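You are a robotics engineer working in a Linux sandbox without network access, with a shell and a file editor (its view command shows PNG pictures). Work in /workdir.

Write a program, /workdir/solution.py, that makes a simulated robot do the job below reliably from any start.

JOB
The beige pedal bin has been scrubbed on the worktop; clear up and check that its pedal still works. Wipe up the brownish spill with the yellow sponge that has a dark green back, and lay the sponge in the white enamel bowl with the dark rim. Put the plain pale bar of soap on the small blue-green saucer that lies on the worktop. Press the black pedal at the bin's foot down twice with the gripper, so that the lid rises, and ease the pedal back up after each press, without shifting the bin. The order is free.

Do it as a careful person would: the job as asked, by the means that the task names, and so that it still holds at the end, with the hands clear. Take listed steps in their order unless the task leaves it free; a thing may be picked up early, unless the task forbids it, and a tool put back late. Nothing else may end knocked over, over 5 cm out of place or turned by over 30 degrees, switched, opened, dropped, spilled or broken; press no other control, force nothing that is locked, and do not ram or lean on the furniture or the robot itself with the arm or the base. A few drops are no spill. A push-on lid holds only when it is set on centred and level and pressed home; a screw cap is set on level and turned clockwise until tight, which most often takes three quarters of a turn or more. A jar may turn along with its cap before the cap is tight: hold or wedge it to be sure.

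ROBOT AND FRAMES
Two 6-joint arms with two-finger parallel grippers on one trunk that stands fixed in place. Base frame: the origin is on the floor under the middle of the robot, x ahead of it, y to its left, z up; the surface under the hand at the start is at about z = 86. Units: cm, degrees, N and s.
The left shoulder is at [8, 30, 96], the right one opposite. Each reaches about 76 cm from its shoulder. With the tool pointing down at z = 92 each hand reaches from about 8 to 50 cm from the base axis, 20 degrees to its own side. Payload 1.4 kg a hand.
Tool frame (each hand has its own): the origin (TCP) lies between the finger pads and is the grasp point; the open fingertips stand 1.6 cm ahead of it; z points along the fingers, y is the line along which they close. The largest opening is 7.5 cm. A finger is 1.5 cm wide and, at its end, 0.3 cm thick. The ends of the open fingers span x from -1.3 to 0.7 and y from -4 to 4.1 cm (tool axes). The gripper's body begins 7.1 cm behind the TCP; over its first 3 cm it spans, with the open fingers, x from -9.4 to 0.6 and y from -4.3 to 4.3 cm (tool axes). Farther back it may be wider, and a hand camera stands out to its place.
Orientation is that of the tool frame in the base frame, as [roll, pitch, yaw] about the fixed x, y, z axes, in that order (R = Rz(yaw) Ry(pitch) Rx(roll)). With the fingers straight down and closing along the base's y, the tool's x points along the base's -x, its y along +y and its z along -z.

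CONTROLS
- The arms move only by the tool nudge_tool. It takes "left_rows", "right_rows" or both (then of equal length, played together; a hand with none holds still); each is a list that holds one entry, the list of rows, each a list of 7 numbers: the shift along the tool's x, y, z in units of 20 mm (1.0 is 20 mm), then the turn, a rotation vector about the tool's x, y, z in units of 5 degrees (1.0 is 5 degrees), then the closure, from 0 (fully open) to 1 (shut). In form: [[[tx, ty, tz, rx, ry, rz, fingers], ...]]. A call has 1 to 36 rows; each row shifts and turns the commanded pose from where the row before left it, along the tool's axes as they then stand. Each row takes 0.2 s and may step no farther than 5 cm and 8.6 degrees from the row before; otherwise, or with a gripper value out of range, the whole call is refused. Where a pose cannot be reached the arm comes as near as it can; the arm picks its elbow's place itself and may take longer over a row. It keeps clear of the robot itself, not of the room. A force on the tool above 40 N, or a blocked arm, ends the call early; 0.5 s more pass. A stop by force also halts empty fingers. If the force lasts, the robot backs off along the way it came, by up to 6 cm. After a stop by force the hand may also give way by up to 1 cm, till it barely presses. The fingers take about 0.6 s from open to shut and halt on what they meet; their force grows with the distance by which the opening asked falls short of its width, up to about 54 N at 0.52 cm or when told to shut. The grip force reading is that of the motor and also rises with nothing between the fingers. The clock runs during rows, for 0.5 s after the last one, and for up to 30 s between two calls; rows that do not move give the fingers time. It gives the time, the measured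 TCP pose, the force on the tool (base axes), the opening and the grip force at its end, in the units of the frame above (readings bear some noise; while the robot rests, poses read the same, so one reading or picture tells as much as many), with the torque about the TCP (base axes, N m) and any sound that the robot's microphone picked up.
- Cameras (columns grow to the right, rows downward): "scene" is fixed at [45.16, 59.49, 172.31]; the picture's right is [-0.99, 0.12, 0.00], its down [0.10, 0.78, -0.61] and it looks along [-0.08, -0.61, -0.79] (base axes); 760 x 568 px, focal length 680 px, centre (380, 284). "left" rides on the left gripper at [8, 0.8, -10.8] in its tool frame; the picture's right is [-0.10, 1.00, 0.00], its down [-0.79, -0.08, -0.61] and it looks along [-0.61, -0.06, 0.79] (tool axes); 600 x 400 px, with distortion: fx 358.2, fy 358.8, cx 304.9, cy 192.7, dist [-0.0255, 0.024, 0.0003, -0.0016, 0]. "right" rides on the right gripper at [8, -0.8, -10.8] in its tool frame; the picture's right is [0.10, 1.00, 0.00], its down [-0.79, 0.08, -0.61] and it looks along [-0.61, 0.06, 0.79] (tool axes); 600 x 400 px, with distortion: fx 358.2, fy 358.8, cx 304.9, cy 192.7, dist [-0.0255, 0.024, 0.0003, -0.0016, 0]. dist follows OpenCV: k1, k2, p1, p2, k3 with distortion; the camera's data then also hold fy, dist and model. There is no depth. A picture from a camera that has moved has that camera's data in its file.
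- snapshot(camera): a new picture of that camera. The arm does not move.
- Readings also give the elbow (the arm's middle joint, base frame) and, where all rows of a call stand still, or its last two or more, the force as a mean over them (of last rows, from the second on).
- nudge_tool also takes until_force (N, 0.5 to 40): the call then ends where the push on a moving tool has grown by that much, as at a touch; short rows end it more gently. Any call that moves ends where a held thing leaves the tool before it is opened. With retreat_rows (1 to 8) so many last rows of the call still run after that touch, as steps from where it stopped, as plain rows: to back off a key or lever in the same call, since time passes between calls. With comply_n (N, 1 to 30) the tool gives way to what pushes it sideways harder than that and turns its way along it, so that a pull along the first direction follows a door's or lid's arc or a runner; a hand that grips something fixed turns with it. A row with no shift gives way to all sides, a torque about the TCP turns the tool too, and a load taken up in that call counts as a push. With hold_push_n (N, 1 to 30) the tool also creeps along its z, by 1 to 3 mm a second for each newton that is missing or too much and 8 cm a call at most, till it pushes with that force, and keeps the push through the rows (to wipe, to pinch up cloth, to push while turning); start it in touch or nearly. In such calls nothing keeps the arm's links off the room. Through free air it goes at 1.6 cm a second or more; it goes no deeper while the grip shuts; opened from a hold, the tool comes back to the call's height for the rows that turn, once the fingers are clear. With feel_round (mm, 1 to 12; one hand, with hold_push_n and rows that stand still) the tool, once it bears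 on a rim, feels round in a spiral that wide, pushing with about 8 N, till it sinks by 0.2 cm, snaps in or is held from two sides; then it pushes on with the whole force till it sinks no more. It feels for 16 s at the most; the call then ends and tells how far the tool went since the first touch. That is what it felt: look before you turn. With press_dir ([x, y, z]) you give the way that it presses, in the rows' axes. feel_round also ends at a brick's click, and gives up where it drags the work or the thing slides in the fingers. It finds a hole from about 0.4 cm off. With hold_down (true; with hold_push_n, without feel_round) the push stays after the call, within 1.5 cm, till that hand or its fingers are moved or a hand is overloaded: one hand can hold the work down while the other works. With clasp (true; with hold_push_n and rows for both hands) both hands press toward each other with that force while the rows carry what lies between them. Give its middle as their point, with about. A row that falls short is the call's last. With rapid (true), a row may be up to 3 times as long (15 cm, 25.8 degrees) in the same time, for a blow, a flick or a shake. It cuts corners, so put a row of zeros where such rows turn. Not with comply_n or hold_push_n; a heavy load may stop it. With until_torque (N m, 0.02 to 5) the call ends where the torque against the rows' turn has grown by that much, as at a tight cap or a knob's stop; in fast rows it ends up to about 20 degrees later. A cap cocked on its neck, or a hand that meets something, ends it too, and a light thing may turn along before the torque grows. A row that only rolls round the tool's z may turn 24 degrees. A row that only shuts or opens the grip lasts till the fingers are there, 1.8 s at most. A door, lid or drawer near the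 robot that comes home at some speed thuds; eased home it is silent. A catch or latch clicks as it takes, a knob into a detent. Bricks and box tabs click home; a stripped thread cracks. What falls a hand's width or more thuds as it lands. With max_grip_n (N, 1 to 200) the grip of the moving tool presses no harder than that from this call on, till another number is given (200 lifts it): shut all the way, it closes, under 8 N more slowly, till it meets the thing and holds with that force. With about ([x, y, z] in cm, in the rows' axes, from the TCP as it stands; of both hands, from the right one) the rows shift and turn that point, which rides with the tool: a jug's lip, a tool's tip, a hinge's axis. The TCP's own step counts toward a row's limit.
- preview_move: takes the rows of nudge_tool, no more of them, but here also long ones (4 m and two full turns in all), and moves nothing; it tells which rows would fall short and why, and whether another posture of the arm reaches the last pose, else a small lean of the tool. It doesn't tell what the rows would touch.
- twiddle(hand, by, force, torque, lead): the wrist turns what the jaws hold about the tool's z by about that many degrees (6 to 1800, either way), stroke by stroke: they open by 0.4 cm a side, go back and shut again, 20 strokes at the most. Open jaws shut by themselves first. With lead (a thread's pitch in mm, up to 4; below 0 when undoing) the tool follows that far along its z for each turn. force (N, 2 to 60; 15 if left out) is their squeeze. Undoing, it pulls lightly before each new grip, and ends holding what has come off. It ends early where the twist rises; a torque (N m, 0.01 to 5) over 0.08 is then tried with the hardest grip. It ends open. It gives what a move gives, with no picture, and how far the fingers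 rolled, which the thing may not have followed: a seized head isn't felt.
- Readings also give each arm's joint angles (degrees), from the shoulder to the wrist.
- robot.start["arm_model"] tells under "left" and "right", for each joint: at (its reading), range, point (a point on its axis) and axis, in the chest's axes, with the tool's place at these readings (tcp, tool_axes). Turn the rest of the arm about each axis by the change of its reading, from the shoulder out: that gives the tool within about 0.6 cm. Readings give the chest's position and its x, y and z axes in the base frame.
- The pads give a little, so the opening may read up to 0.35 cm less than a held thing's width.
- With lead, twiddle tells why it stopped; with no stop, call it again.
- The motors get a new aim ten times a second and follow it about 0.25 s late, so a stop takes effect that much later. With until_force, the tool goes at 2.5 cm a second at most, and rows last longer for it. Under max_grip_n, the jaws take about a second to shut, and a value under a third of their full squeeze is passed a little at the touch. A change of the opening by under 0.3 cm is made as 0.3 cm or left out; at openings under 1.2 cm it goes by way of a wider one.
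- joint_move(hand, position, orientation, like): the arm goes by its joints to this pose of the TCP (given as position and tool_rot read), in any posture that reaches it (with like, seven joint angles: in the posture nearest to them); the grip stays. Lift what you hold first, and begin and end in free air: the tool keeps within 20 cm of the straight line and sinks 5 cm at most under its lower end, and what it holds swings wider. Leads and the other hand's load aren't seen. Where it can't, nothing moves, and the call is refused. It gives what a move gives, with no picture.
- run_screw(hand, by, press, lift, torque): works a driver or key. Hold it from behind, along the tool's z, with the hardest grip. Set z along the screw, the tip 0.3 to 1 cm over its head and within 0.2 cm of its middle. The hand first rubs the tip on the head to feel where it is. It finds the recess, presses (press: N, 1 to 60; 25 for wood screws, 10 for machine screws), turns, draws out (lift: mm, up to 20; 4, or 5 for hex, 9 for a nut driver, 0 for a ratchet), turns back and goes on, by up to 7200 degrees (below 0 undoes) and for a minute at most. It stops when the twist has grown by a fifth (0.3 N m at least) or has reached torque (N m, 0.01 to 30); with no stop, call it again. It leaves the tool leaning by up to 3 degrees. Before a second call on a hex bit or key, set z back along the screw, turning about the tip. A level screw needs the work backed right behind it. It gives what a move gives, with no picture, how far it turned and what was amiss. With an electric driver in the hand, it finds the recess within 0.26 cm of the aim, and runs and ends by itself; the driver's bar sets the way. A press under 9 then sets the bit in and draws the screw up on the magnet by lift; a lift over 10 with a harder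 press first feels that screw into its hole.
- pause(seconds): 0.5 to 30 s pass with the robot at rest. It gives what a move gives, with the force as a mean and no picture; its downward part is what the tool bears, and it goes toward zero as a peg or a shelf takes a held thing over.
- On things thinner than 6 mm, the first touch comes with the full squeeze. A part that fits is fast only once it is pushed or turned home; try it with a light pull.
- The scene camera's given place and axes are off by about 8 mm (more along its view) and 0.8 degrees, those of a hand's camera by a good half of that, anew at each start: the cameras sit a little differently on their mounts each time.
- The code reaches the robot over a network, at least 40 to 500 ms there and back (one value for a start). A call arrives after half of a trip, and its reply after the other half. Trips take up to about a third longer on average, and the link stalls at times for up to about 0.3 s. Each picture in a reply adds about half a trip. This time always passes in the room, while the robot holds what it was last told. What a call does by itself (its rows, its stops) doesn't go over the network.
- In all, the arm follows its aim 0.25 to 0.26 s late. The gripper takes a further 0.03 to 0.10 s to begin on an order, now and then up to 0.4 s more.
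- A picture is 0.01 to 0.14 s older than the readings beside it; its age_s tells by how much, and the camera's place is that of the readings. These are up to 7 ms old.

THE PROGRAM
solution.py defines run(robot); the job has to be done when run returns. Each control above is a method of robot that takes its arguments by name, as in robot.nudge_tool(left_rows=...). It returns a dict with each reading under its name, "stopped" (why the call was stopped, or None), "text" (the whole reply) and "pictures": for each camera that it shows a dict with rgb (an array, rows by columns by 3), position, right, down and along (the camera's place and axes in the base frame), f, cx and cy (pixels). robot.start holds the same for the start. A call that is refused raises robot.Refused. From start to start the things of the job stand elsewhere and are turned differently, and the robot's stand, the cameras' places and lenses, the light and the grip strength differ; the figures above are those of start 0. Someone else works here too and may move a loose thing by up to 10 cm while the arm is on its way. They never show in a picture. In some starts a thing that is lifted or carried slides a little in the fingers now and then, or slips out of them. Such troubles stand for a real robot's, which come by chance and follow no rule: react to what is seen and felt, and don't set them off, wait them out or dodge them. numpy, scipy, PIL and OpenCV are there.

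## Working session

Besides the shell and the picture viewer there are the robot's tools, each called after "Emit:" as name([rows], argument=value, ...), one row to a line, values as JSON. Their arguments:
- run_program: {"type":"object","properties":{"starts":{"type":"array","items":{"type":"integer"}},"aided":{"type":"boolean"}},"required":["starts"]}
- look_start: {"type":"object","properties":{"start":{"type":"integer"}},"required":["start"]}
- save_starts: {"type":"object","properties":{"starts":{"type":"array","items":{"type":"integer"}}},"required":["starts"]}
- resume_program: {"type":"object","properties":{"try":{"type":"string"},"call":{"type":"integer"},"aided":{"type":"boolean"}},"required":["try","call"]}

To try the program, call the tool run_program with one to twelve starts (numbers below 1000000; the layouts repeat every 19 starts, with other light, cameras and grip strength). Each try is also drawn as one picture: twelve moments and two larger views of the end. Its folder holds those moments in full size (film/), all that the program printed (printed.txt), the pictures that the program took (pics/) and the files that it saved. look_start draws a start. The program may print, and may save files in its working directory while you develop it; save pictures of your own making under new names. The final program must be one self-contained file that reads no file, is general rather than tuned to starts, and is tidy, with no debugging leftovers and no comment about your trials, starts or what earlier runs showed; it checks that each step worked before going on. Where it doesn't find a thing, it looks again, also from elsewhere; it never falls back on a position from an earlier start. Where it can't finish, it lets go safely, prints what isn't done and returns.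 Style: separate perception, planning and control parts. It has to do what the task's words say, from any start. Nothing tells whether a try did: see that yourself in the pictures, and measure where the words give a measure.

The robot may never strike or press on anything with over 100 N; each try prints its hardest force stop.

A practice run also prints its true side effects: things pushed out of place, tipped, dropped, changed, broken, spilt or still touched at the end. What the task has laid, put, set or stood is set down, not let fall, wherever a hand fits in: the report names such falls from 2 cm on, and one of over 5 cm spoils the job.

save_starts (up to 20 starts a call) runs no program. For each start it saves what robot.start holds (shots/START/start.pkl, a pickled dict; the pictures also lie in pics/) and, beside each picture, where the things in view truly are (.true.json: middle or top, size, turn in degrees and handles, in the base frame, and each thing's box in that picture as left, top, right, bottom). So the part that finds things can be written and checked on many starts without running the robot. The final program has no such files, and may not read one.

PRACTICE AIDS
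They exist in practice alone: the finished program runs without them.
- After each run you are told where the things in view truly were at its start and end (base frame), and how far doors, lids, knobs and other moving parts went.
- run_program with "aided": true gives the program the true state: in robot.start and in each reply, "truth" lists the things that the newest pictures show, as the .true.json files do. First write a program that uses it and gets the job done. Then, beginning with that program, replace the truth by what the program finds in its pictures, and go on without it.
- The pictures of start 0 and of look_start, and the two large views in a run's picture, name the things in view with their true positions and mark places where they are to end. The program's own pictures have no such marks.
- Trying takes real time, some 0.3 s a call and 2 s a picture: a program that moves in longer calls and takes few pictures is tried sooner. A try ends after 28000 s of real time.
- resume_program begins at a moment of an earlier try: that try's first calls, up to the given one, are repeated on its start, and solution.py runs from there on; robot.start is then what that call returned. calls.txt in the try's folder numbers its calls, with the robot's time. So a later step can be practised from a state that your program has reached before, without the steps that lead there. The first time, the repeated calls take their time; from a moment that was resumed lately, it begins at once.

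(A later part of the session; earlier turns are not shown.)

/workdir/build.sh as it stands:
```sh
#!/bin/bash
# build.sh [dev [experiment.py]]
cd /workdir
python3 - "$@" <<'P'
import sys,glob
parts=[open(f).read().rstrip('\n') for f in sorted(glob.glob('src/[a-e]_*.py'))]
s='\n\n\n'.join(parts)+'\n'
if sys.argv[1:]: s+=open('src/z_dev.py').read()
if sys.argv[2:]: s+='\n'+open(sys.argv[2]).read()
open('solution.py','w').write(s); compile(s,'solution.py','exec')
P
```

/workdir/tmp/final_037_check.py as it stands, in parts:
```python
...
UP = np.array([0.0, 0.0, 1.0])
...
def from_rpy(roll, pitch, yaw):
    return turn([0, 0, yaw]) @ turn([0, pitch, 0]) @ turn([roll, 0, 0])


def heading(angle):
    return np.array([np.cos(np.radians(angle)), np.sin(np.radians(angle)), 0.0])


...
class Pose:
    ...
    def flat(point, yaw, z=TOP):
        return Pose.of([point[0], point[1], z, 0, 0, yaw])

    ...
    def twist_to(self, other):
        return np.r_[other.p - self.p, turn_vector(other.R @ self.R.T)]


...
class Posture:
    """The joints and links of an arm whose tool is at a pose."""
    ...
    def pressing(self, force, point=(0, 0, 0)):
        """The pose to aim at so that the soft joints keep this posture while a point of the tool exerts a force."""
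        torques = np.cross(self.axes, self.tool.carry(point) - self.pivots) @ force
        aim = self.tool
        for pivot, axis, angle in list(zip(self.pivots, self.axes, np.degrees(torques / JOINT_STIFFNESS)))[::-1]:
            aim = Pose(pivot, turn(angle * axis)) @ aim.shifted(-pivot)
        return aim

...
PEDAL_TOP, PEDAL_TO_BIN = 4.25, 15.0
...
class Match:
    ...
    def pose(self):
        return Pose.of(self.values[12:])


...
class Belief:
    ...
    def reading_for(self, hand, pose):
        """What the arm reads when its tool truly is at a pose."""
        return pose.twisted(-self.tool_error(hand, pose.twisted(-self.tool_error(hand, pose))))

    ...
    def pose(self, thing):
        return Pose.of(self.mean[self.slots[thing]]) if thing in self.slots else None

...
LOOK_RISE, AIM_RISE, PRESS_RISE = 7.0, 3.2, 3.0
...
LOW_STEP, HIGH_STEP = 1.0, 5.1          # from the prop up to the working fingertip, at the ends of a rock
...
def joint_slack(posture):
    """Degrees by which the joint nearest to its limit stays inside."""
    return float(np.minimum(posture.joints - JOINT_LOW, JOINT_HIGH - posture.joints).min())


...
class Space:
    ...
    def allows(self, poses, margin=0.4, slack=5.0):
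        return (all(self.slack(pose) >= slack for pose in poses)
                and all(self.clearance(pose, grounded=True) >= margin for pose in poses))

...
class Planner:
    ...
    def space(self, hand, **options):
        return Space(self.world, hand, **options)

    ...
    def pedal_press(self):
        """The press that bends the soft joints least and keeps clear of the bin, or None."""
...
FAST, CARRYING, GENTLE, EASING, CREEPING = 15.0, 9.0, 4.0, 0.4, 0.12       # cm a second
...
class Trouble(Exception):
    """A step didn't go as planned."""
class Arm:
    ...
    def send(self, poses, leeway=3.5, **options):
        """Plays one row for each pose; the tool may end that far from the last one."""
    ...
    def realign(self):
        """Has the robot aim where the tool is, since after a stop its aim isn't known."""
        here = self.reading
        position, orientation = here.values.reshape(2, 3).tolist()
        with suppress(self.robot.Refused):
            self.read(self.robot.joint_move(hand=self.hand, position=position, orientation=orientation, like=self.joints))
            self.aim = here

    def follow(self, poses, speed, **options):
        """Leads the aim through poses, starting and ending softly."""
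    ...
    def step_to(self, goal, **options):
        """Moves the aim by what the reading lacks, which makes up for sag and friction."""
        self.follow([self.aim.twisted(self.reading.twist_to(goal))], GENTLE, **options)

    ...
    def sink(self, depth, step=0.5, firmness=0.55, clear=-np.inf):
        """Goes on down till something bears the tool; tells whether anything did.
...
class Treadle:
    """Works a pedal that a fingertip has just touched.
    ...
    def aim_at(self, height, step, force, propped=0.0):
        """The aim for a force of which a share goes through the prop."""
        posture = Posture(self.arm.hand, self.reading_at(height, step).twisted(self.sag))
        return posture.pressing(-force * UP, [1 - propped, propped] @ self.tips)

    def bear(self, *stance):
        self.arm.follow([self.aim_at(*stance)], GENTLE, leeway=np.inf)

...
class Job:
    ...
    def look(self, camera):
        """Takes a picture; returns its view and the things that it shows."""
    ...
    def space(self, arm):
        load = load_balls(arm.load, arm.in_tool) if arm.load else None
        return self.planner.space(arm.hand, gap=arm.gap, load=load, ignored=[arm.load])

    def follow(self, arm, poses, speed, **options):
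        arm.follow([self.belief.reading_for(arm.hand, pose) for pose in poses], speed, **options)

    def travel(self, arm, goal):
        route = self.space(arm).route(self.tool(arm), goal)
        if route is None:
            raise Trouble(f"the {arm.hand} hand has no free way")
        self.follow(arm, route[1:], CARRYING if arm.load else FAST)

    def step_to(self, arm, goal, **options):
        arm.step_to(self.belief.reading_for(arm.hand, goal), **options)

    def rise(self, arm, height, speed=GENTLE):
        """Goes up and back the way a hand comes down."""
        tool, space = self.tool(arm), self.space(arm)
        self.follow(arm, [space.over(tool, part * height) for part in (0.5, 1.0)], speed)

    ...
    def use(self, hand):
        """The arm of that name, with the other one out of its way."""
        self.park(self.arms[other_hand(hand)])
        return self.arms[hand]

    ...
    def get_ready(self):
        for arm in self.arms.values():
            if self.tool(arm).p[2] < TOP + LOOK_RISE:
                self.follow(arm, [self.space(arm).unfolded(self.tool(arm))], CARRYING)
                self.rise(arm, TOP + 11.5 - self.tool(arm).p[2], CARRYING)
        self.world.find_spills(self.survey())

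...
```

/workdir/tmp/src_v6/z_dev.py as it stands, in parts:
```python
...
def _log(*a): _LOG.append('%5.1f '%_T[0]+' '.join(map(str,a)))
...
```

Emit:
run_program(starts=[38,1,21,3,5,25,8,14], aided=true)

```text
start 38: the program ran to its end; ended at 167 s after 99 calls; force stops 0; side effects: sponge was laid on the spill, not wiped over it; picture: runs/045_start38/film.png
truly, at the start (base frame, cm): sponge middle [39.4, -17.9, 87.6]; corn basin middle [68.3, -24.9, 88.8], turned -4.0 degrees; olive soap bar middle [34.8, 9.3, 87.7], turned 176.0 degrees; saucer middle [57.6, 2.6, 86.6], turned 4.0 degrees; pedal middle [50.0, 30.0, 89.9], turned to -0.0 degrees (shut 0.0, open 6.0); garlic middle [50.0, -40.0, 88.1], turned -90.0 degrees; utensil drawer middle [50.4, 38.7, 70.8], slid to 0.0 (shut 0.0, open 35.1); towel drawer middle [50.5, -9.4, 70.9], slid to 0.0 (shut 0.0, open 35.1); pedal bin middle [65.0, 30.0, 103.2], turned -90.0 degrees
truly, at the end (base frame, cm): sponge middle [39.4, -17.9, 87.6]; corn basin middle [68.3, -24.9, 88.8], turned -4.0 degrees; olive soap bar middle [34.8, 9.3, 87.7], turned 176.0 degrees; saucer middle [57.6, 2.6, 86.6], turned 4.0 degrees; pedal middle [50.0, 30.0, 89.9], turned to -0.0 degrees (shut 0.0, open 6.0); pedal bin middle [65.0, 30.0, 103.2], turned -90.0 degrees; pedal bin lid middle [64.9, 30.0, 122.3], turned to -0.0 degrees (shut 0.0, open 94.0); garlic middle [50.0, -40.0, 88.1], turned -90.0 degrees; towel drawer middle [50.5, -9.4, 70.9], slid to 0.0 (shut 0.0, open 35.1)
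truly, parts that move: pedal turns from 0 (shut) to 6 (open) degrees: -0 at the start, -0 to 6.5 on the way, -0 at the end; utensil drawer slides from 0 (shut) to 351 (open) mm: 0 at the start, 0 to 0 on the way, 0 at the end; towel drawer slides from 0 (shut) to 351 (open) mm: 0 at the start, 0 to 0 on the way, 0 at the end; pedal bin lid turns from 0 (shut) to 94 (open) degrees: -0 at the start, -0 to 33 on the way, -0 at the end; odds drawer slides from 0 (shut) to 351 (open) mm: 0 at the start, 0 to 0 on the way, 0 at the end
cpu 6 heard ['click', 'thud', 'click', 'thud', 'click', 'thud'] []

start 1: the program ran to its end; ended at 219 s after 128 calls; force stops 0; side effects: sponge was laid on the spill, not wiped over it; picture: runs/045_start1/film.png
truly, at the start (base frame, cm): sponge middle [45.8, -20.3, 87.6]; corn basin middle [71.3, -12.1, 88.8], turned -145.0 degrees; olive soap bar middle [47.5, 15.6, 87.7], turned -50.0 degrees; saucer middle [64.9, 11.6, 86.6], turned 152.0 degrees; pedal middle [50.0, 35.0, 89.9], turned to -0.0 degrees (shut 0.0, open 6.0); garlic middle [50.0, -35.0, 88.1], turned -90.0 degrees; odds drawer middle [50.5, -50.0, 70.8], slid to 0.0 (shut 0.0, open 35.1); utensil drawer middle [50.4, 43.7, 70.8], slid to 0.0 (shut 0.0, open 35.1); towel drawer middle [50.5, -4.4, 70.9], slid to 0.0 (shut 0.0, open 35.1); pedal bin middle [65.0, 35.0, 103.2], turned -90.0 degrees
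truly, at the end (base frame, cm): sponge middle [45.8, -20.3, 87.6]; corn basin middle [71.3, -12.1, 88.8], turned -145.0 degrees; olive soap bar middle [47.5, 15.6, 87.7], turned -50.0 degrees; saucer middle [64.9, 11.6, 86.6], turned 152.0 degrees; pedal middle [50.0, 35.0, 89.9], turned to -0.0 degrees (shut 0.0, open 6.0); pedal bin middle [65.0, 35.0, 103.2], turned -90.0 degrees; utensil drawer middle [50.4, 43.7, 70.8], slid to 0.0 (shut 0.0, open 35.1); pedal bin lid middle [64.9, 35.0, 122.3], turned to -0.0 degrees (shut 0.0, open 94.0); garlic middle [50.0, -35.0, 88.1], turned -90.0 degrees
truly, parts that move: pedal turns from 0 (shut) to 6 (open) degrees: -0 at the start, -0 to 6.5 on the way, -0 at the end; odds drawer slides from 0 (shut) to 351 (open) mm: 0 at the start, 0 to 0 on the way, 0 at the end; utensil drawer slides from 0 (shut) to 351 (open) mm: 0 at the start, 0 to 0 on the way, 0 at the end; towel drawer slides from 0 (shut) to 351 (open) mm: 0 at the start, 0 to 0 on the way, 0 at the end; pedal bin lid turns from 0 (shut) to 94 (open) degrees: -0 at the start, -0 to 30.1 on the way, -0 at the end
cpu 6 heard ['click', 'click', 'click', 'click', 'thud'] []

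start 21: the program ran to its end; ended at 188 s after 94 calls; force stops 0; side effects: sponge was laid on the spill, not wiped over it; picture: runs/045_start21/film.png
truly, at the start (base frame, cm): sponge middle [45.7, -22.1, 87.6]; corn basin middle [79.0, -17.4, 88.8], turned 89.0 degrees; olive soap bar middle [50.4, 8.1, 87.7], turned -119.0 degrees; saucer middle [65.4, 3.5, 86.6], turned 79.0 degrees; pedal middle [55.0, 30.0, 89.9], turned to -0.0 degrees (shut 0.0, open 6.0); garlic middle [55.0, -40.0, 88.1], turned -90.0 degrees; towel drawer middle [55.5, -9.4, 70.9], slid to 0.0 (shut 0.0, open 35.1); odds drawer middle [55.5, -55.0, 70.8], slid to 0.0 (shut 0.0, open 35.1); utensil drawer middle [55.4, 38.7, 70.8], slid to 0.0 (shut 0.0, open 35.1)
truly, at the end (base frame, cm): sponge middle [45.7, -22.1, 87.6]; corn basin middle [79.0, -17.4, 88.8], turned 89.0 degrees; olive soap bar middle [50.4, 8.1, 87.7], turned -119.0 degrees; saucer middle [65.4, 3.5, 86.6], turned 79.0 degrees; pedal middle [55.0, 30.0, 89.9], turned to -0.0 degrees (shut 0.0, open 6.0); pedal bin middle [70.0, 30.0, 103.2], turned -90.0 degrees; utensil drawer middle [55.4, 38.7, 70.8], slid to 0.0 (shut 0.0, open 35.1); pedal bin lid middle [69.9, 30.0, 122.3], turned to -0.0 degrees (shut 0.0, open 94.0); garlic middle [55.0, -40.0, 88.1], turned -90.0 degrees
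truly, parts that move: pedal turns from 0 (shut) to 6 (open) degrees: -0 at the start, -0 to 6.5 on the way, -0 at the end; towel drawer slides from 0 (shut) to 351 (open) mm: 0 at the start, 0 to 0 on the way, 0 at the end; odds drawer slides from 0 (shut) to 351 (open) mm: 0 at the start, 0 to 0 on the way, 0 at the end; utensil drawer slides from 0 (shut) to 351 (open) mm: 0 at the start, 0 to 0 on the way, 0 at the end; pedal bin lid turns from 0 (shut) to 94 (open) degrees: -0 at the start, -0 to 35.7 on the way, -0 at the end
cpu 6 heard ['click', 'thud', 'click', 'thud', 'click', 'thud'] ['184.8 XX (4.6, 0.5, 11, (-18, -12, 12, 18), -5) TROUBLE the left arm was stopped: stopped in row 36 ']

start 3: the program ran to its end; ended at 248 s after 133 calls; force stops 0; side effects: sponge was laid on the spill, not wiped over it; picture: runs/045_start3/film.png
truly, at the start (base frame, cm): sponge middle [38.7, -20.5, 87.6]; corn basin middle [79.0, -24.7, 88.8], turned 128.0 degrees; olive soap bar middle [47.9, -5.1, 87.7], turned -118.0 degrees; saucer middle [61.3, -4.3, 86.6], turned 86.0 degrees; pedal middle [55.0, 20.0, 89.9], turned to -0.0 degrees (shut 0.0, open 6.0); garlic middle [55.0, -50.0, 88.1], turned -90.0 degrees; towel drawer middle [55.5, -19.4, 70.9], slid to 0.0 (shut 0.0, open 35.1); utensil drawer middle [55.4, 28.7, 70.8], slid to 0.0 (shut 0.0, open 35.1); odds drawer middle [55.5, -65.0, 70.8], slid to 0.0 (shut 0.0, open 35.1)
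truly, at the end (base frame, cm): sponge middle [38.7, -20.5, 87.6]; corn basin middle [79.0, -24.7, 88.8], turned 128.0 degrees; olive soap bar middle [47.9, -5.1, 87.7], turned -118.0 degrees; saucer middle [61.3, -4.3, 86.6], turned 86.0 degrees; pedal middle [55.0, 20.0, 89.9], turned to -0.0 degrees (shut 0.0, open 6.0); pedal bin middle [70.0, 20.0, 103.2], turned -90.0 degrees; utensil drawer middle [55.4, 28.7, 70.8], slid to 0.0 (shut 0.0, open 35.1); pedal bin lid middle [69.9, 20.0, 122.3], turned to -0.0 degrees (shut 0.0, open 94.0); garlic middle [55.0, -50.0, 88.1], turned -90.0 degrees
truly, parts that move: pedal turns from 0 (shut) to 6 (open) degrees: -0 at the start, -0 to 6.5 on the way, -0 at the end; towel drawer slides from 0 (shut) to 351 (open) mm: 0 at the start, 0 to 0 on the way, 0 at the end; utensil drawer slides from 0 (shut) to 351 (open) mm: 0 at the start, 0 to 0 on the way, 0 at the end; odds drawer slides from 0 (shut) to 351 (open) mm: 0 at the start, 0 to 0 on the way, 0 at the end; pedal bin lid turns from 0 (shut) to 94 (open) degrees: -0 at the start, -0 to 37.7 on the way, -0 at the end
cpu 8 heard ['click', 'thud', 'click', 'click', 'click'] []

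start 5: the program ran to its end; ended at 203 s after 120 calls; force stops 0; side effects: sponge was laid on the spill, not wiped over it; picture: runs/045_start5/film.png
truly, at the start (base frame, cm): sponge middle [46.3, -31.4, 87.6]; corn basin middle [69.4, -19.2, 88.8], turned 72.0 degrees; olive soap bar middle [48.7, 3.6, 87.7], turned -1.0 degrees; saucer middle [61.6, 1.3, 86.6], turned -175.0 degrees; pedal middle [55.0, 25.0, 89.9], turned to -0.0 degrees (shut 0.0, open 6.0); garlic middle [55.0, -45.0, 88.1], turned -90.0 degrees; towel drawer middle [55.5, -14.4, 70.9], slid to 0.0 (shut 0.0, open 35.1); utensil drawer middle [55.4, 33.7, 70.8], slid to 0.0 (shut 0.0, open 35.1); odds drawer middle [55.5, -60.0, 70.8], slid to 0.0 (shut 0.0, open 35.1)
truly, at the end (base frame, cm): sponge middle [46.3, -31.4, 87.6]; corn basin middle [69.4, -19.2, 88.8], turned 72.0 degrees; saucer middle [61.6, 1.3, 86.6], turned -175.0 degrees; pedal middle [55.0, 25.0, 89.9], turned to -0.0 degrees (shut 0.0, open 6.0); pedal bin middle [70.0, 25.0, 103.2], turned -90.0 degrees; utensil drawer middle [55.4, 33.7, 70.8], slid to 0.0 (shut 0.0, open 35.1); pedal bin lid middle [69.9, 25.0, 122.3], turned to -0.0 degrees (shut 0.0, open 94.0); garlic middle [55.0, -45.0, 88.1], turned -90.0 degrees
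truly, parts that move: pedal turns from 0 (shut) to 6 (open) degrees: -0 at the start, -0 to 6.5 on the way, -0 at the end; towel drawer slides from 0 (shut) to 351 (open) mm: 0 at the start, 0 to 0 on the way, 0 at the end; utensil drawer slides from 0 (shut) to 351 (open) mm: 0 at the start, 0 to 0 on the way, 0 at the end; odds drawer slides from 0 (shut) to 351 (open) mm: 0 at the start, 0 to 0 on the way, 0 at the end; pedal bin lid turns from 0 (shut) to 94 (open) degrees: -0 at the start, -0 to 34.1 on the way, -0 at the end
cpu 6 heard ['click', 'click', 'click', 'click', 'thud'] ['200.1 XX (4.6, 0.5, 11, (-12, 12), -5) TROUBLE the left arm was stopped: stopped in row 36 (left han']

start 25: the program ran to its end; ended at 213 s after 128 calls; force stops 0; side effects: sponge was laid on the spill, not wiped over it; picture: runs/045_start25/film.png
truly, at the start (base frame, cm): sponge middle [39.3, -3.2, 87.6]; corn basin middle [64.9, -11.2, 88.8], turned -9.0 degrees; olive soap bar middle [46.0, 19.2, 87.7], turned 97.0 degrees; saucer middle [73.7, 18.5, 86.6], turned -150.0 degrees; pedal middle [50.0, 45.0, 89.9], turned to -0.0 degrees (shut 0.0, open 6.0); garlic middle [50.0, -25.0, 88.1], turned -90.0 degrees; pedal bin middle [65.0, 45.0, 103.2], turned -90.0 degrees; utensil drawer middle [50.4, 53.7, 70.8], slid to 0.0 (shut 0.0, open 35.1); filter jug middle [73.0, -58.9, 98.3], turned -90.0 degrees; pedal bin lid middle [64.9, 45.0, 122.3], turned to -0.0 degrees (shut 0.0, open 94.0)
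truly, at the end (base frame, cm): sponge middle [39.3, -3.2, 87.6]; corn basin middle [64.9, -11.2, 88.8], turned -9.0 degrees; olive soap bar middle [46.0, 19.2, 87.7], turned 97.0 degrees; saucer middle [73.7, 18.5, 86.6], turned -150.0 degrees; pedal middle [50.0, 45.0, 89.9], turned to -0.0 degrees (shut 0.0, open 6.0); pedal bin middle [65.0, 45.0, 103.2], turned -90.0 degrees; utensil drawer middle [50.4, 53.7, 70.8], slid to 0.0 (shut 0.0, open 35.1); pedal bin lid middle [64.9, 45.0, 122.3], turned to -0.0 degrees (shut 0.0, open 94.0)
truly, parts that move: pedal turns from 0 (shut) to 6 (open) degrees: -0 at the start, -0 to 6.5 on the way, -0 at the end; utensil drawer slides from 0 (shut) to 351 (open) mm: 0 at the start, 0 to 0 on the way, 0 at the end; pedal bin lid turns from 0 (shut) to 94 (open) degrees: -0 at the start, -0 to 30.5 on the way, -0 at the end; towel drawer slides from 0 (shut) to 351 (open) mm: 0 at the start, 0 to 0 on the way, 0 at the end
cpu 6 heard ['click', 'click', 'click', 'thud', 'click', 'thud'] []

start 8: the program ran to its end; ended at 260 s after 127 calls; force stops 0; side effects: sponge was laid on the spill, not wiped over it; picture: runs/045_start8/film.png
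truly, at the start (base frame, cm): sponge middle [41.7, -38.8, 87.6]; corn basin middle [71.0, -35.8, 88.8], turned 62.0 degrees; olive soap bar middle [51.5, -6.0, 87.7], turned 64.0 degrees; saucer middle [69.1, -9.0, 86.6], turned 3.0 degrees; pedal middle [50.0, 15.0, 89.9], turned to -0.0 degrees (shut 0.0, open 6.0); utensil drawer middle [50.4, 23.7, 70.8], slid to 0.0 (shut 0.0, open 35.1); garlic middle [50.0, -55.0, 88.1], turned -90.0 degrees; pedal bin middle [65.0, 15.0, 103.2], turned -90.0 degrees; odds drawer middle [50.5, -70.0, 70.8], slid to 0.0 (shut 0.0, open 35.1); pedal bin lid middle [64.9, 15.0, 122.3], turned to -0.0 degrees (shut 0.0, open 94.0)
truly, at the end (base frame, cm): sponge middle [41.7, -38.8, 87.6]; corn basin middle [71.0, -35.8, 88.8], turned 62.0 degrees; olive soap bar middle [51.5, -6.0, 87.7], turned 64.0 degrees; saucer middle [69.1, -9.0, 86.6], turned 3.0 degrees; pedal middle [50.0, 15.0, 89.9], turned to -0.0 degrees (shut 0.0, open 6.0); pedal bin middle [65.0, 15.0, 103.2], turned -90.0 degrees; utensil drawer middle [50.4, 23.7, 70.8], slid to 0.0 (shut 0.0, open 35.1); pedal bin lid middle [64.9, 15.0, 122.3], turned to -0.0 degrees (shut 0.0, open 94.0); garlic middle [50.0, -55.0, 88.1], turned -90.0 degrees
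truly, parts that move: pedal turns from 0 (shut) to 6 (open) degrees: -0 at the start, -0 to 6.5 on the way, -0 at the end; utensil drawer slides from 0 (shut) to 351 (open) mm: 0 at the start, 0 to 0 on the way, 0 at the end; odds drawer slides from 0 (shut) to 351 (open) mm: 0 at the start, 0 to 0 on the way, 0 at the end; pedal bin lid turns from 0 (shut) to 94 (open) degrees: -0 at the start, -0 to 37.4 on the way, -0 at the end; towel drawer slides from 0 (shut) to 351 (open) mm: 0 at the start, 0 to 0 on the way, 0 at the end
cpu 6 heard ['click', 'thud', 'click', 'thud', 'click', 'thud', 'click', 'thud'] []

start 14: the program ran to its end; ended at 248 s after 125 calls; force stops 0; side effects: sponge was laid on the spill, not wiped over it; picture: runs/045_start14/film.png
truly, at the start (base frame, cm): sponge middle [42.3, -2.9, 87.6]; corn basin middle [70.2, -7.4, 88.8], turned 6.0 degrees; olive soap bar middle [46.9, 23.5, 87.7], turned 161.0 degrees; saucer middle [78.1, 24.5, 86.6], turned -49.0 degrees; pedal middle [55.0, 50.0, 89.9], turned to -0.0 degrees (shut 0.0, open 6.0); garlic middle [55.0, -20.0, 88.1], turned -90.0 degrees; odds drawer middle [55.5, -35.0, 70.8], slid to 0.0 (shut 0.0, open 35.1); towel drawer middle [55.5, 10.6, 70.9], slid to 0.0 (shut 0.0, open 35.1); pedal bin middle [70.0, 50.0, 103.2], turned -90.0 degrees; utensil drawer middle [55.4, 58.7, 70.8], slid to 0.0 (shut 0.0, open 35.1)
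truly, at the end (base frame, cm): sponge middle [42.3, -2.9, 87.6]; corn basin middle [70.2, -7.4, 88.8], turned 6.0 degrees; olive soap bar middle [46.9, 23.5, 87.7], turned 161.0 degrees; saucer middle [78.1, 24.5, 86.6], turned -49.0 degrees; pedal middle [55.0, 50.0, 89.9], turned to -0.0 degrees (shut 0.0, open 6.0); pedal bin middle [70.0, 50.0, 103.2], turned -90.0 degrees; utensil drawer middle [55.4, 58.7, 70.8], slid to 0.0 (shut 0.0, open 35.1); pedal bin lid middle [69.9, 50.0, 122.3], turned to -0.0 degrees (shut 0.0, open 94.0)
truly, parts that move: pedal turns from 0 (shut) to 6 (open) degrees: -0 at the start, -0 to 6.5 on the way, -0 at the end; odds drawer slides from 0 (shut) to 351 (open) mm: 0 at the start, 0 to 0 on the way, 0 at the end; towel drawer slides from 0 (shut) to 351 (open) mm: 0 at the start, 0 to 0 on the way, 0 at the end; utensil drawer slides from 0 (shut) to 351 (open) mm: 0 at the start, 0 to 0 on the way, 0 at the end; pedal bin lid turns from 0 (shut) to 94 (open) degrees: -0 at the start, -0 to 37 on the way, -0 at the end
cpu 7 heard ['click', 'click', 'click', 'thud', 'click', 'thud'] []
```

```bash
cd /workdir; grep -h XX runs/045_*/log.txt | cut -c10-170 | sed 's/-0.0/0/g; s/ 11 -5//; s/ ok 6.5//' | sort -s -k1,2
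```

```text
(4.6, 0.5, 11, (-18, -12, 12, 18), -5) TROUBLE the left arm was stopped: stopped in row 36 (left hand): the arm was blocked (hand on something outside); the comm
(4.6, 0.5, 11, (-12, 12), -5) TROUBLE the left arm was stopped: stopped in row 36 (left hand): the arm was blocked (hand on something outside); the commanded pos
4.6 0.5 (0, -18, -1) 55>55:0.7/7.0(-6,16) 58>58:0.3/2.8(-6,16) 62>63:0.0/0(-4,17) 
4.6 0.5 (15, -12, -1) 55>52:1.0/10.3(-7,14) 58>56:0.5/5.1(-2,12) 62>60:0.0/0T(3,8) 
4.6 0.5 (15, -18, -1) 55>53:0.9/9.2(-4,12) 58>57:0.4/4.4(-2,12) 62>61:0.0/0T(-3,14) 
4.6 0.5 (15, -12, -1) 55>52:1.0/10.1(-5,14) 58>56:0.5/5.4(-4,13) 62>60:0.1/1.3(-2,13) 66>64:0.0/0T(-1,12) 
4.6 0.5 (0, -18, -1) 55>54:0.8/8.2(-6,15) 58>57:0.4/4.5(-7,16) 62>62:0.0/0T(-6,17) 
4.6 0.5 (15, -12, -1) 55>55:0.7/6.9(-8,17) 58>58:0.2/2.2(-5,14) 62>62:0.0/0T(-2,13) 
4.6 0.5 (0, 18, 1) 55>53:1.0/10.5(-5,13) 58>57:0.6/6.0(-8,14) 62>61:0.0/0(-4,14) 
4.6 0.5 (-15, 12, 1) 55>53:1.1/11.3(-10,18) 58>58:0.5/4.9(-7,14) 62>62:0.0/0.3(-5,14) 66>64:0.0/0(-2,14) 
4.6 0.5 (15, -18, -1) 55>54:0.7/7.1(-7,16) 58>58:0.0/0T(-4,16) 
4.6 0.5 (0, 18, 1) 55>53:0.7/7.3(-5,16) 58>57:0.2/2.4(-3,12) 62>61:0.0/0(-3,13) 
4.6 0.5 (-15, 18, 1) 55>54:0.7/7.6(-5,16) 58>58:0.3/3.0(-4,15) 62>62:0.0/0T(-5,17) 
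4.6 0.5 (-15, 12, 1) 55>54:0.8/7.9(-6,15) 58>57:0.4/3.7(-4,14) 62>61:0.0/0T(1,11) 
4.6 none
4.6 none
4.9 0.5 (0, -18, -1) 49>49:0.8/8.5(-6,15) 53>53:0.3/3.3(-4,14) 57>56:0.0/0(-3,14) 
4.9 0.5 (15, -12, -1) 49>47:1.2/12.3(-3,13) 53>51:0.5/5.6(-4,13) 57>55:0.0/0.0(-1,13) 
4.9 0.5 (-15, 18, 1) 49>48:0.7/7.8(-3,13) 53>51:0.0/0T(2,10) 
4.9 0.5 (15, -18, -1) 49>48:0.9/9.9(-6,15) 53>52:0.4/4.1(-4,14) 57>56:0.0/0(-4,12) 
4.9 0.5 (0, 18, 1) 49>47:1.2/12.9(-5,16) 53>51:0.7/7.4(-4,15) 57>56:0.1/1.0(-5,15) 60>59:0.0/0T(-8,18) 
4.9 0.5 (15, -18, -1) 49>50:0.6/6.6(-8,16) 53>54:0.0/0T(-4,10) 
4.9 0.5 (0, 18, 1) 49>49:0.7/7.4(-4,12) 53>53:0.2/1.6(-1,11) 57>56:0.0/0(0,12) 
4.9 0.5 (-15, 18, 1) 49>50:0.8/8.2(-6,16) 53>54:0.2/2.0(-4,14) 57>57:0.0/0T(-3,14) 
4.9 1.0 (0, -18, -1) 49>49:0.9/9.2(-6,16) 57>56:0.0/0(-2,15) 
4.9 1.0 (15, -12, -1) 49>48:1.1/11.5(-5,15) 57>55:0.0/0.5(-2,12) 60>59:0.0/0(-2,13) 
4.9 1.0 (-15, 18, 1) 49>47:0.9/9.5(-5,13) 57>56:0.0/0T(0,14) 
4.9 1.0 (15, -18, -1) 49>48:1.0/10.1(-8,18) 57>56:0.0/0(-4,16) 
4.9 1.0 (0, 18, 1) 49>47:1.3/13.6(-4,14) 57>56:0.1/1.0(-4,14) 60>58:0.0/0(-5,17) 
4.9 1.0 (15, -18, -1) 49>48:0.9/8.9(-6,15) 57>56:0.0/0T(-1,14) 
4.9 1.0 (0, 18, 1) 49>49:0.8/7.9(-4,15) 57>56:0.0/0(-2,14) 
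4.9 1.0 (-15, 18, 1) 49>48:1.0/10.7(-5,16) 57>56:0.0/0T(-2,14) 
```

```bash
cd /workdir; cat > tmp/x_gen.py <<'E'
from dataclasses import replace
@dataclass(frozen=True)
class P2:
    hand:str; bearing:float; lean:float; side:int; gap:float; piv:float=0; x0:float=-.2
    @property
    def tips(s):
        c=-1.1 if s.lean*s.side>0 else 0.5
        return np.array([[c,s.gap/2*s.side,1.6],[c,-(s.gap/2+.3)*s.side,1.6]])
    def slope(s,step): return np.degrees(np.arcsin(step/(s.gap+.3)))
    def step(s,slope): return (s.gap+.3)*np.sin(np.radians(slope))
    def tool_at(s,pedal,height=PEDAL_TOP,step=LOW_STEP):
        L=s.gap+.3; back=max(L*np.cos(np.radians(s.slope(PEDAL_TOP)+s.piv))-np.sqrt(L*L-step*step),0)
        axes=from_rpy(s.lean,-s.slope(step),s.bearing)@from_rpy(180,0,90*s.side)
        spot=np.array([s.x0,-(1.8 if s.gap>6 else 2.6)*heading(s.bearing)[1],height])-back*heading(s.bearing)
        return Pose.flat(pedal.p,pedal.yaw)@Pose(spot-axes@s.tips[0],axes)
def choose(self,gap=7.5,bearings=range(-45,46,15),leans=(18,),piv=0,x0=-.2,s1=6,pre=0,delta=0,**_):
    pedal=self.belief.pose('pedal'); o=[]
    for b,l,sg,side in product(bearings,leans,(1,-1),(1,-1)):
        p=P2('left',b,l*sg,side,gap,piv,x0); he=p.step(p.slope(PEDAL_TOP)+s1); q=replace(p,lean=sg*(l-pre+delta))
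        ends=((p.tool_at(pedal),16,p.tips[0]),(q.tool_at(pedal,he,he),16,p.tips.mean(0)))
        if all(joint_slack(Posture('left',t))>8 for t,_,_ in ends):
            o.append((sum(np.linalg.norm(t.twist_to(Posture('left',t).pressing(-f*UP,q))*[2,2,2,1,1,1]) for t,f,q in ends),p,he,q))
    S=self.planner.space('left',gap=gap,ignored=['pedal'])
    for margin,(_,p,he,q) in product((1.4,0.9),sorted(o,key=lambda x:x[0])):
        if S.allows([p.tool_at(pedal,*q) for q in ((PEDAL_TOP+PRESS_RISE,LOW_STEP),(PEDAL_TOP,LOW_STEP),(LOW_STEP+2,LOW_STEP))]+[q.tool_at(pedal,he+2,he)],margin,6.0): return p
def experiment(self):
    self.get_ready()
    press=self.planner.pedal_press(); arm=self.use('left')
    self.travel(arm, press.tool_at(self.belief.pose("pedal"), PEDAL_TOP + PRESS_RISE))
    self.look(arm.hand); self.look("scene"); last=[None]
    def now():
        T={t['name']:t for t in _REC[-1][2].get('truth',[])}
        return T.get('pedal',{}).get('now',9), T.get('pedal bin lid',{}).get('now')
    def trial(name,V):
        press=choose(self,**V); force,s0,s1,rows,pre,delta=(V.get(k,0) for k in ('force','s0','s1','rows','pre','delta'))
        if press is None: _log('XX',name,'none'); return
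        arm.closure=1-press.gap/7.5
        if last[0]!=press: self.travel(arm, press.tool_at(self.belief.pose("pedal"), PEDAL_TOP + PRESS_RISE)); self.look(arm.hand); self.look('scene')
        last[0]=press; pedal=self.belief.pose("pedal"); cur=[press]; sg=np.sign(press.lean); l0=abs(press.lean)
        for height in (1.4, 0.6): self.step_to(arm, press.tool_at(pedal, PEDAL_TOP + height))
        if not arm.sink(2.1, step=0.3, firmness=0.3): raise Trouble('missed')
        t = Treadle(arm, press.tips, lambda h, s: self.belief.reading_for(arm.hand, cur[0].tool_at(pedal, h, s)))
        ok=t.press(); o=''; t.bear(LOW_STEP, LOW_STEP, force, 0.6); sh=press.slope(PEDAL_TOP)
        def aim(sl,lean):
            cur[0]=replace(press,lean=sg*lean); st=press.step(sl); return t.aim_at(st,st,force,np.interp(st,[LOW_STEP,PEDAL_TOP],[0.6,0.35]))
        def go(line):
            m=len(_REC); arm.send([aim(*x) for x in line],leeway=np.inf)
            p,l=now(); r=_REC[-1][2]
            return ' %s%s(%.0f,%.0f)'%('%.0f'%(p*10.5) if l is None else '%.1f'%l,'T' if any('thud' in str(r.get('heard')) for _,_,r in _REC[m:]) else '',r['left_ft_force'][0],r['left_ft_force'][2])
        a,b,c=np.array([[press.slope(LOW_STEP),l0],[sh+s0,l0-pre],[sh+s1,l0-pre+delta]])
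        o+=go(a+(b-a)*(1-(1-np.linspace(0,1,25)[1:,None])**2)); line=np.linspace(b,c,rows+1)[1:]
        for k in range(0,rows,36):
            o+=go(line[k:k+36]); s=line[k:k+36][-1][0]
            if now()[0]<0.01 and (now()[1] or 0)<0.05: break
        else: s+=4; o+=' +'+go(np.linspace(c,c+[4,0],20))
        he=press.step(s); m=len(_REC); t.bear(he,he,0.0)
        self.follow(arm,[cur[0].tool_at(pedal,he+0.8,he),press.tool_at(pedal,he+1.5,3.0),press.tool_at(pedal,PEDAL_TOP+PRESS_RISE)],GENTLE)
        _log('XX',name,'%d,%d,%d'%(press.bearing,press.lean,press.side),'' if ok else 'NOT',o,[r['heard'] for _,_,r in _REC[m:] if r.get('heard')] or '')
    for name,V in TRIALS:
        try: trial(name,V)
        except Trouble as e:
            _log('XX',name,'TROUBLE',str(e)[25:80]); arm.realign(); self.rise(arm,4); last[0]=None
E
cat > tmp/xx.sh <<'E'
#!/bin/bash
cd /workdir; for d in runs/$1_*; do grep -h XX $d/log.txt | cut -c10-150 | sed "s/-0.0/0/g; s/0\.0/0/g; s/  */ /g; s/\$/ @${d##*start}/"; done | sort -s -k1,1 > tmp/xx.txt; cat tmp/xx.txt
awk '!/none|TROUBLE/{n[$1]++; if ($0 ~ /[0-9]T|thud/) t[$1]++} END {for (k in n) printf "%s %d/%d; ",k,t[k],n[k]}' tmp/xx.txt; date
E
chmod +x tmp/xx.sh; cat tmp/x_gen.py > tmp/x_now.py; cat >> tmp/x_now.py <<'E'
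SIDEWAYS=(-105,-90,-75,75,90,105)
TRIALS=[('sweep',dict(leans=(24,),force=12,piv=3,s0=-1.5,s1=7,rows=36,pre=16,delta=28)),
 ('firm',dict(gap=4.9,leans=(12,18),force=15.5,piv=-5,s0=-5.4,s1=5.4,rows=72)),
 ('pull',dict(gap=4.9,leans=(12,18),force=17,piv=-20,x0=.3,s0=-5.4,s1=5.4,rows=72)),
 ('side',dict(bearings=SIDEWAYS,leans=(24,30,36),force=12,piv=3,s0=-3,s1=7,rows=72)),
 ('sidesweep',dict(bearings=SIDEWAYS,leans=(24,30),force=12,piv=3,s0=-1.5,s1=7,rows=36,delta=22))]
E
./build.sh dev tmp/x_now.py
```

```text
(no output)
```

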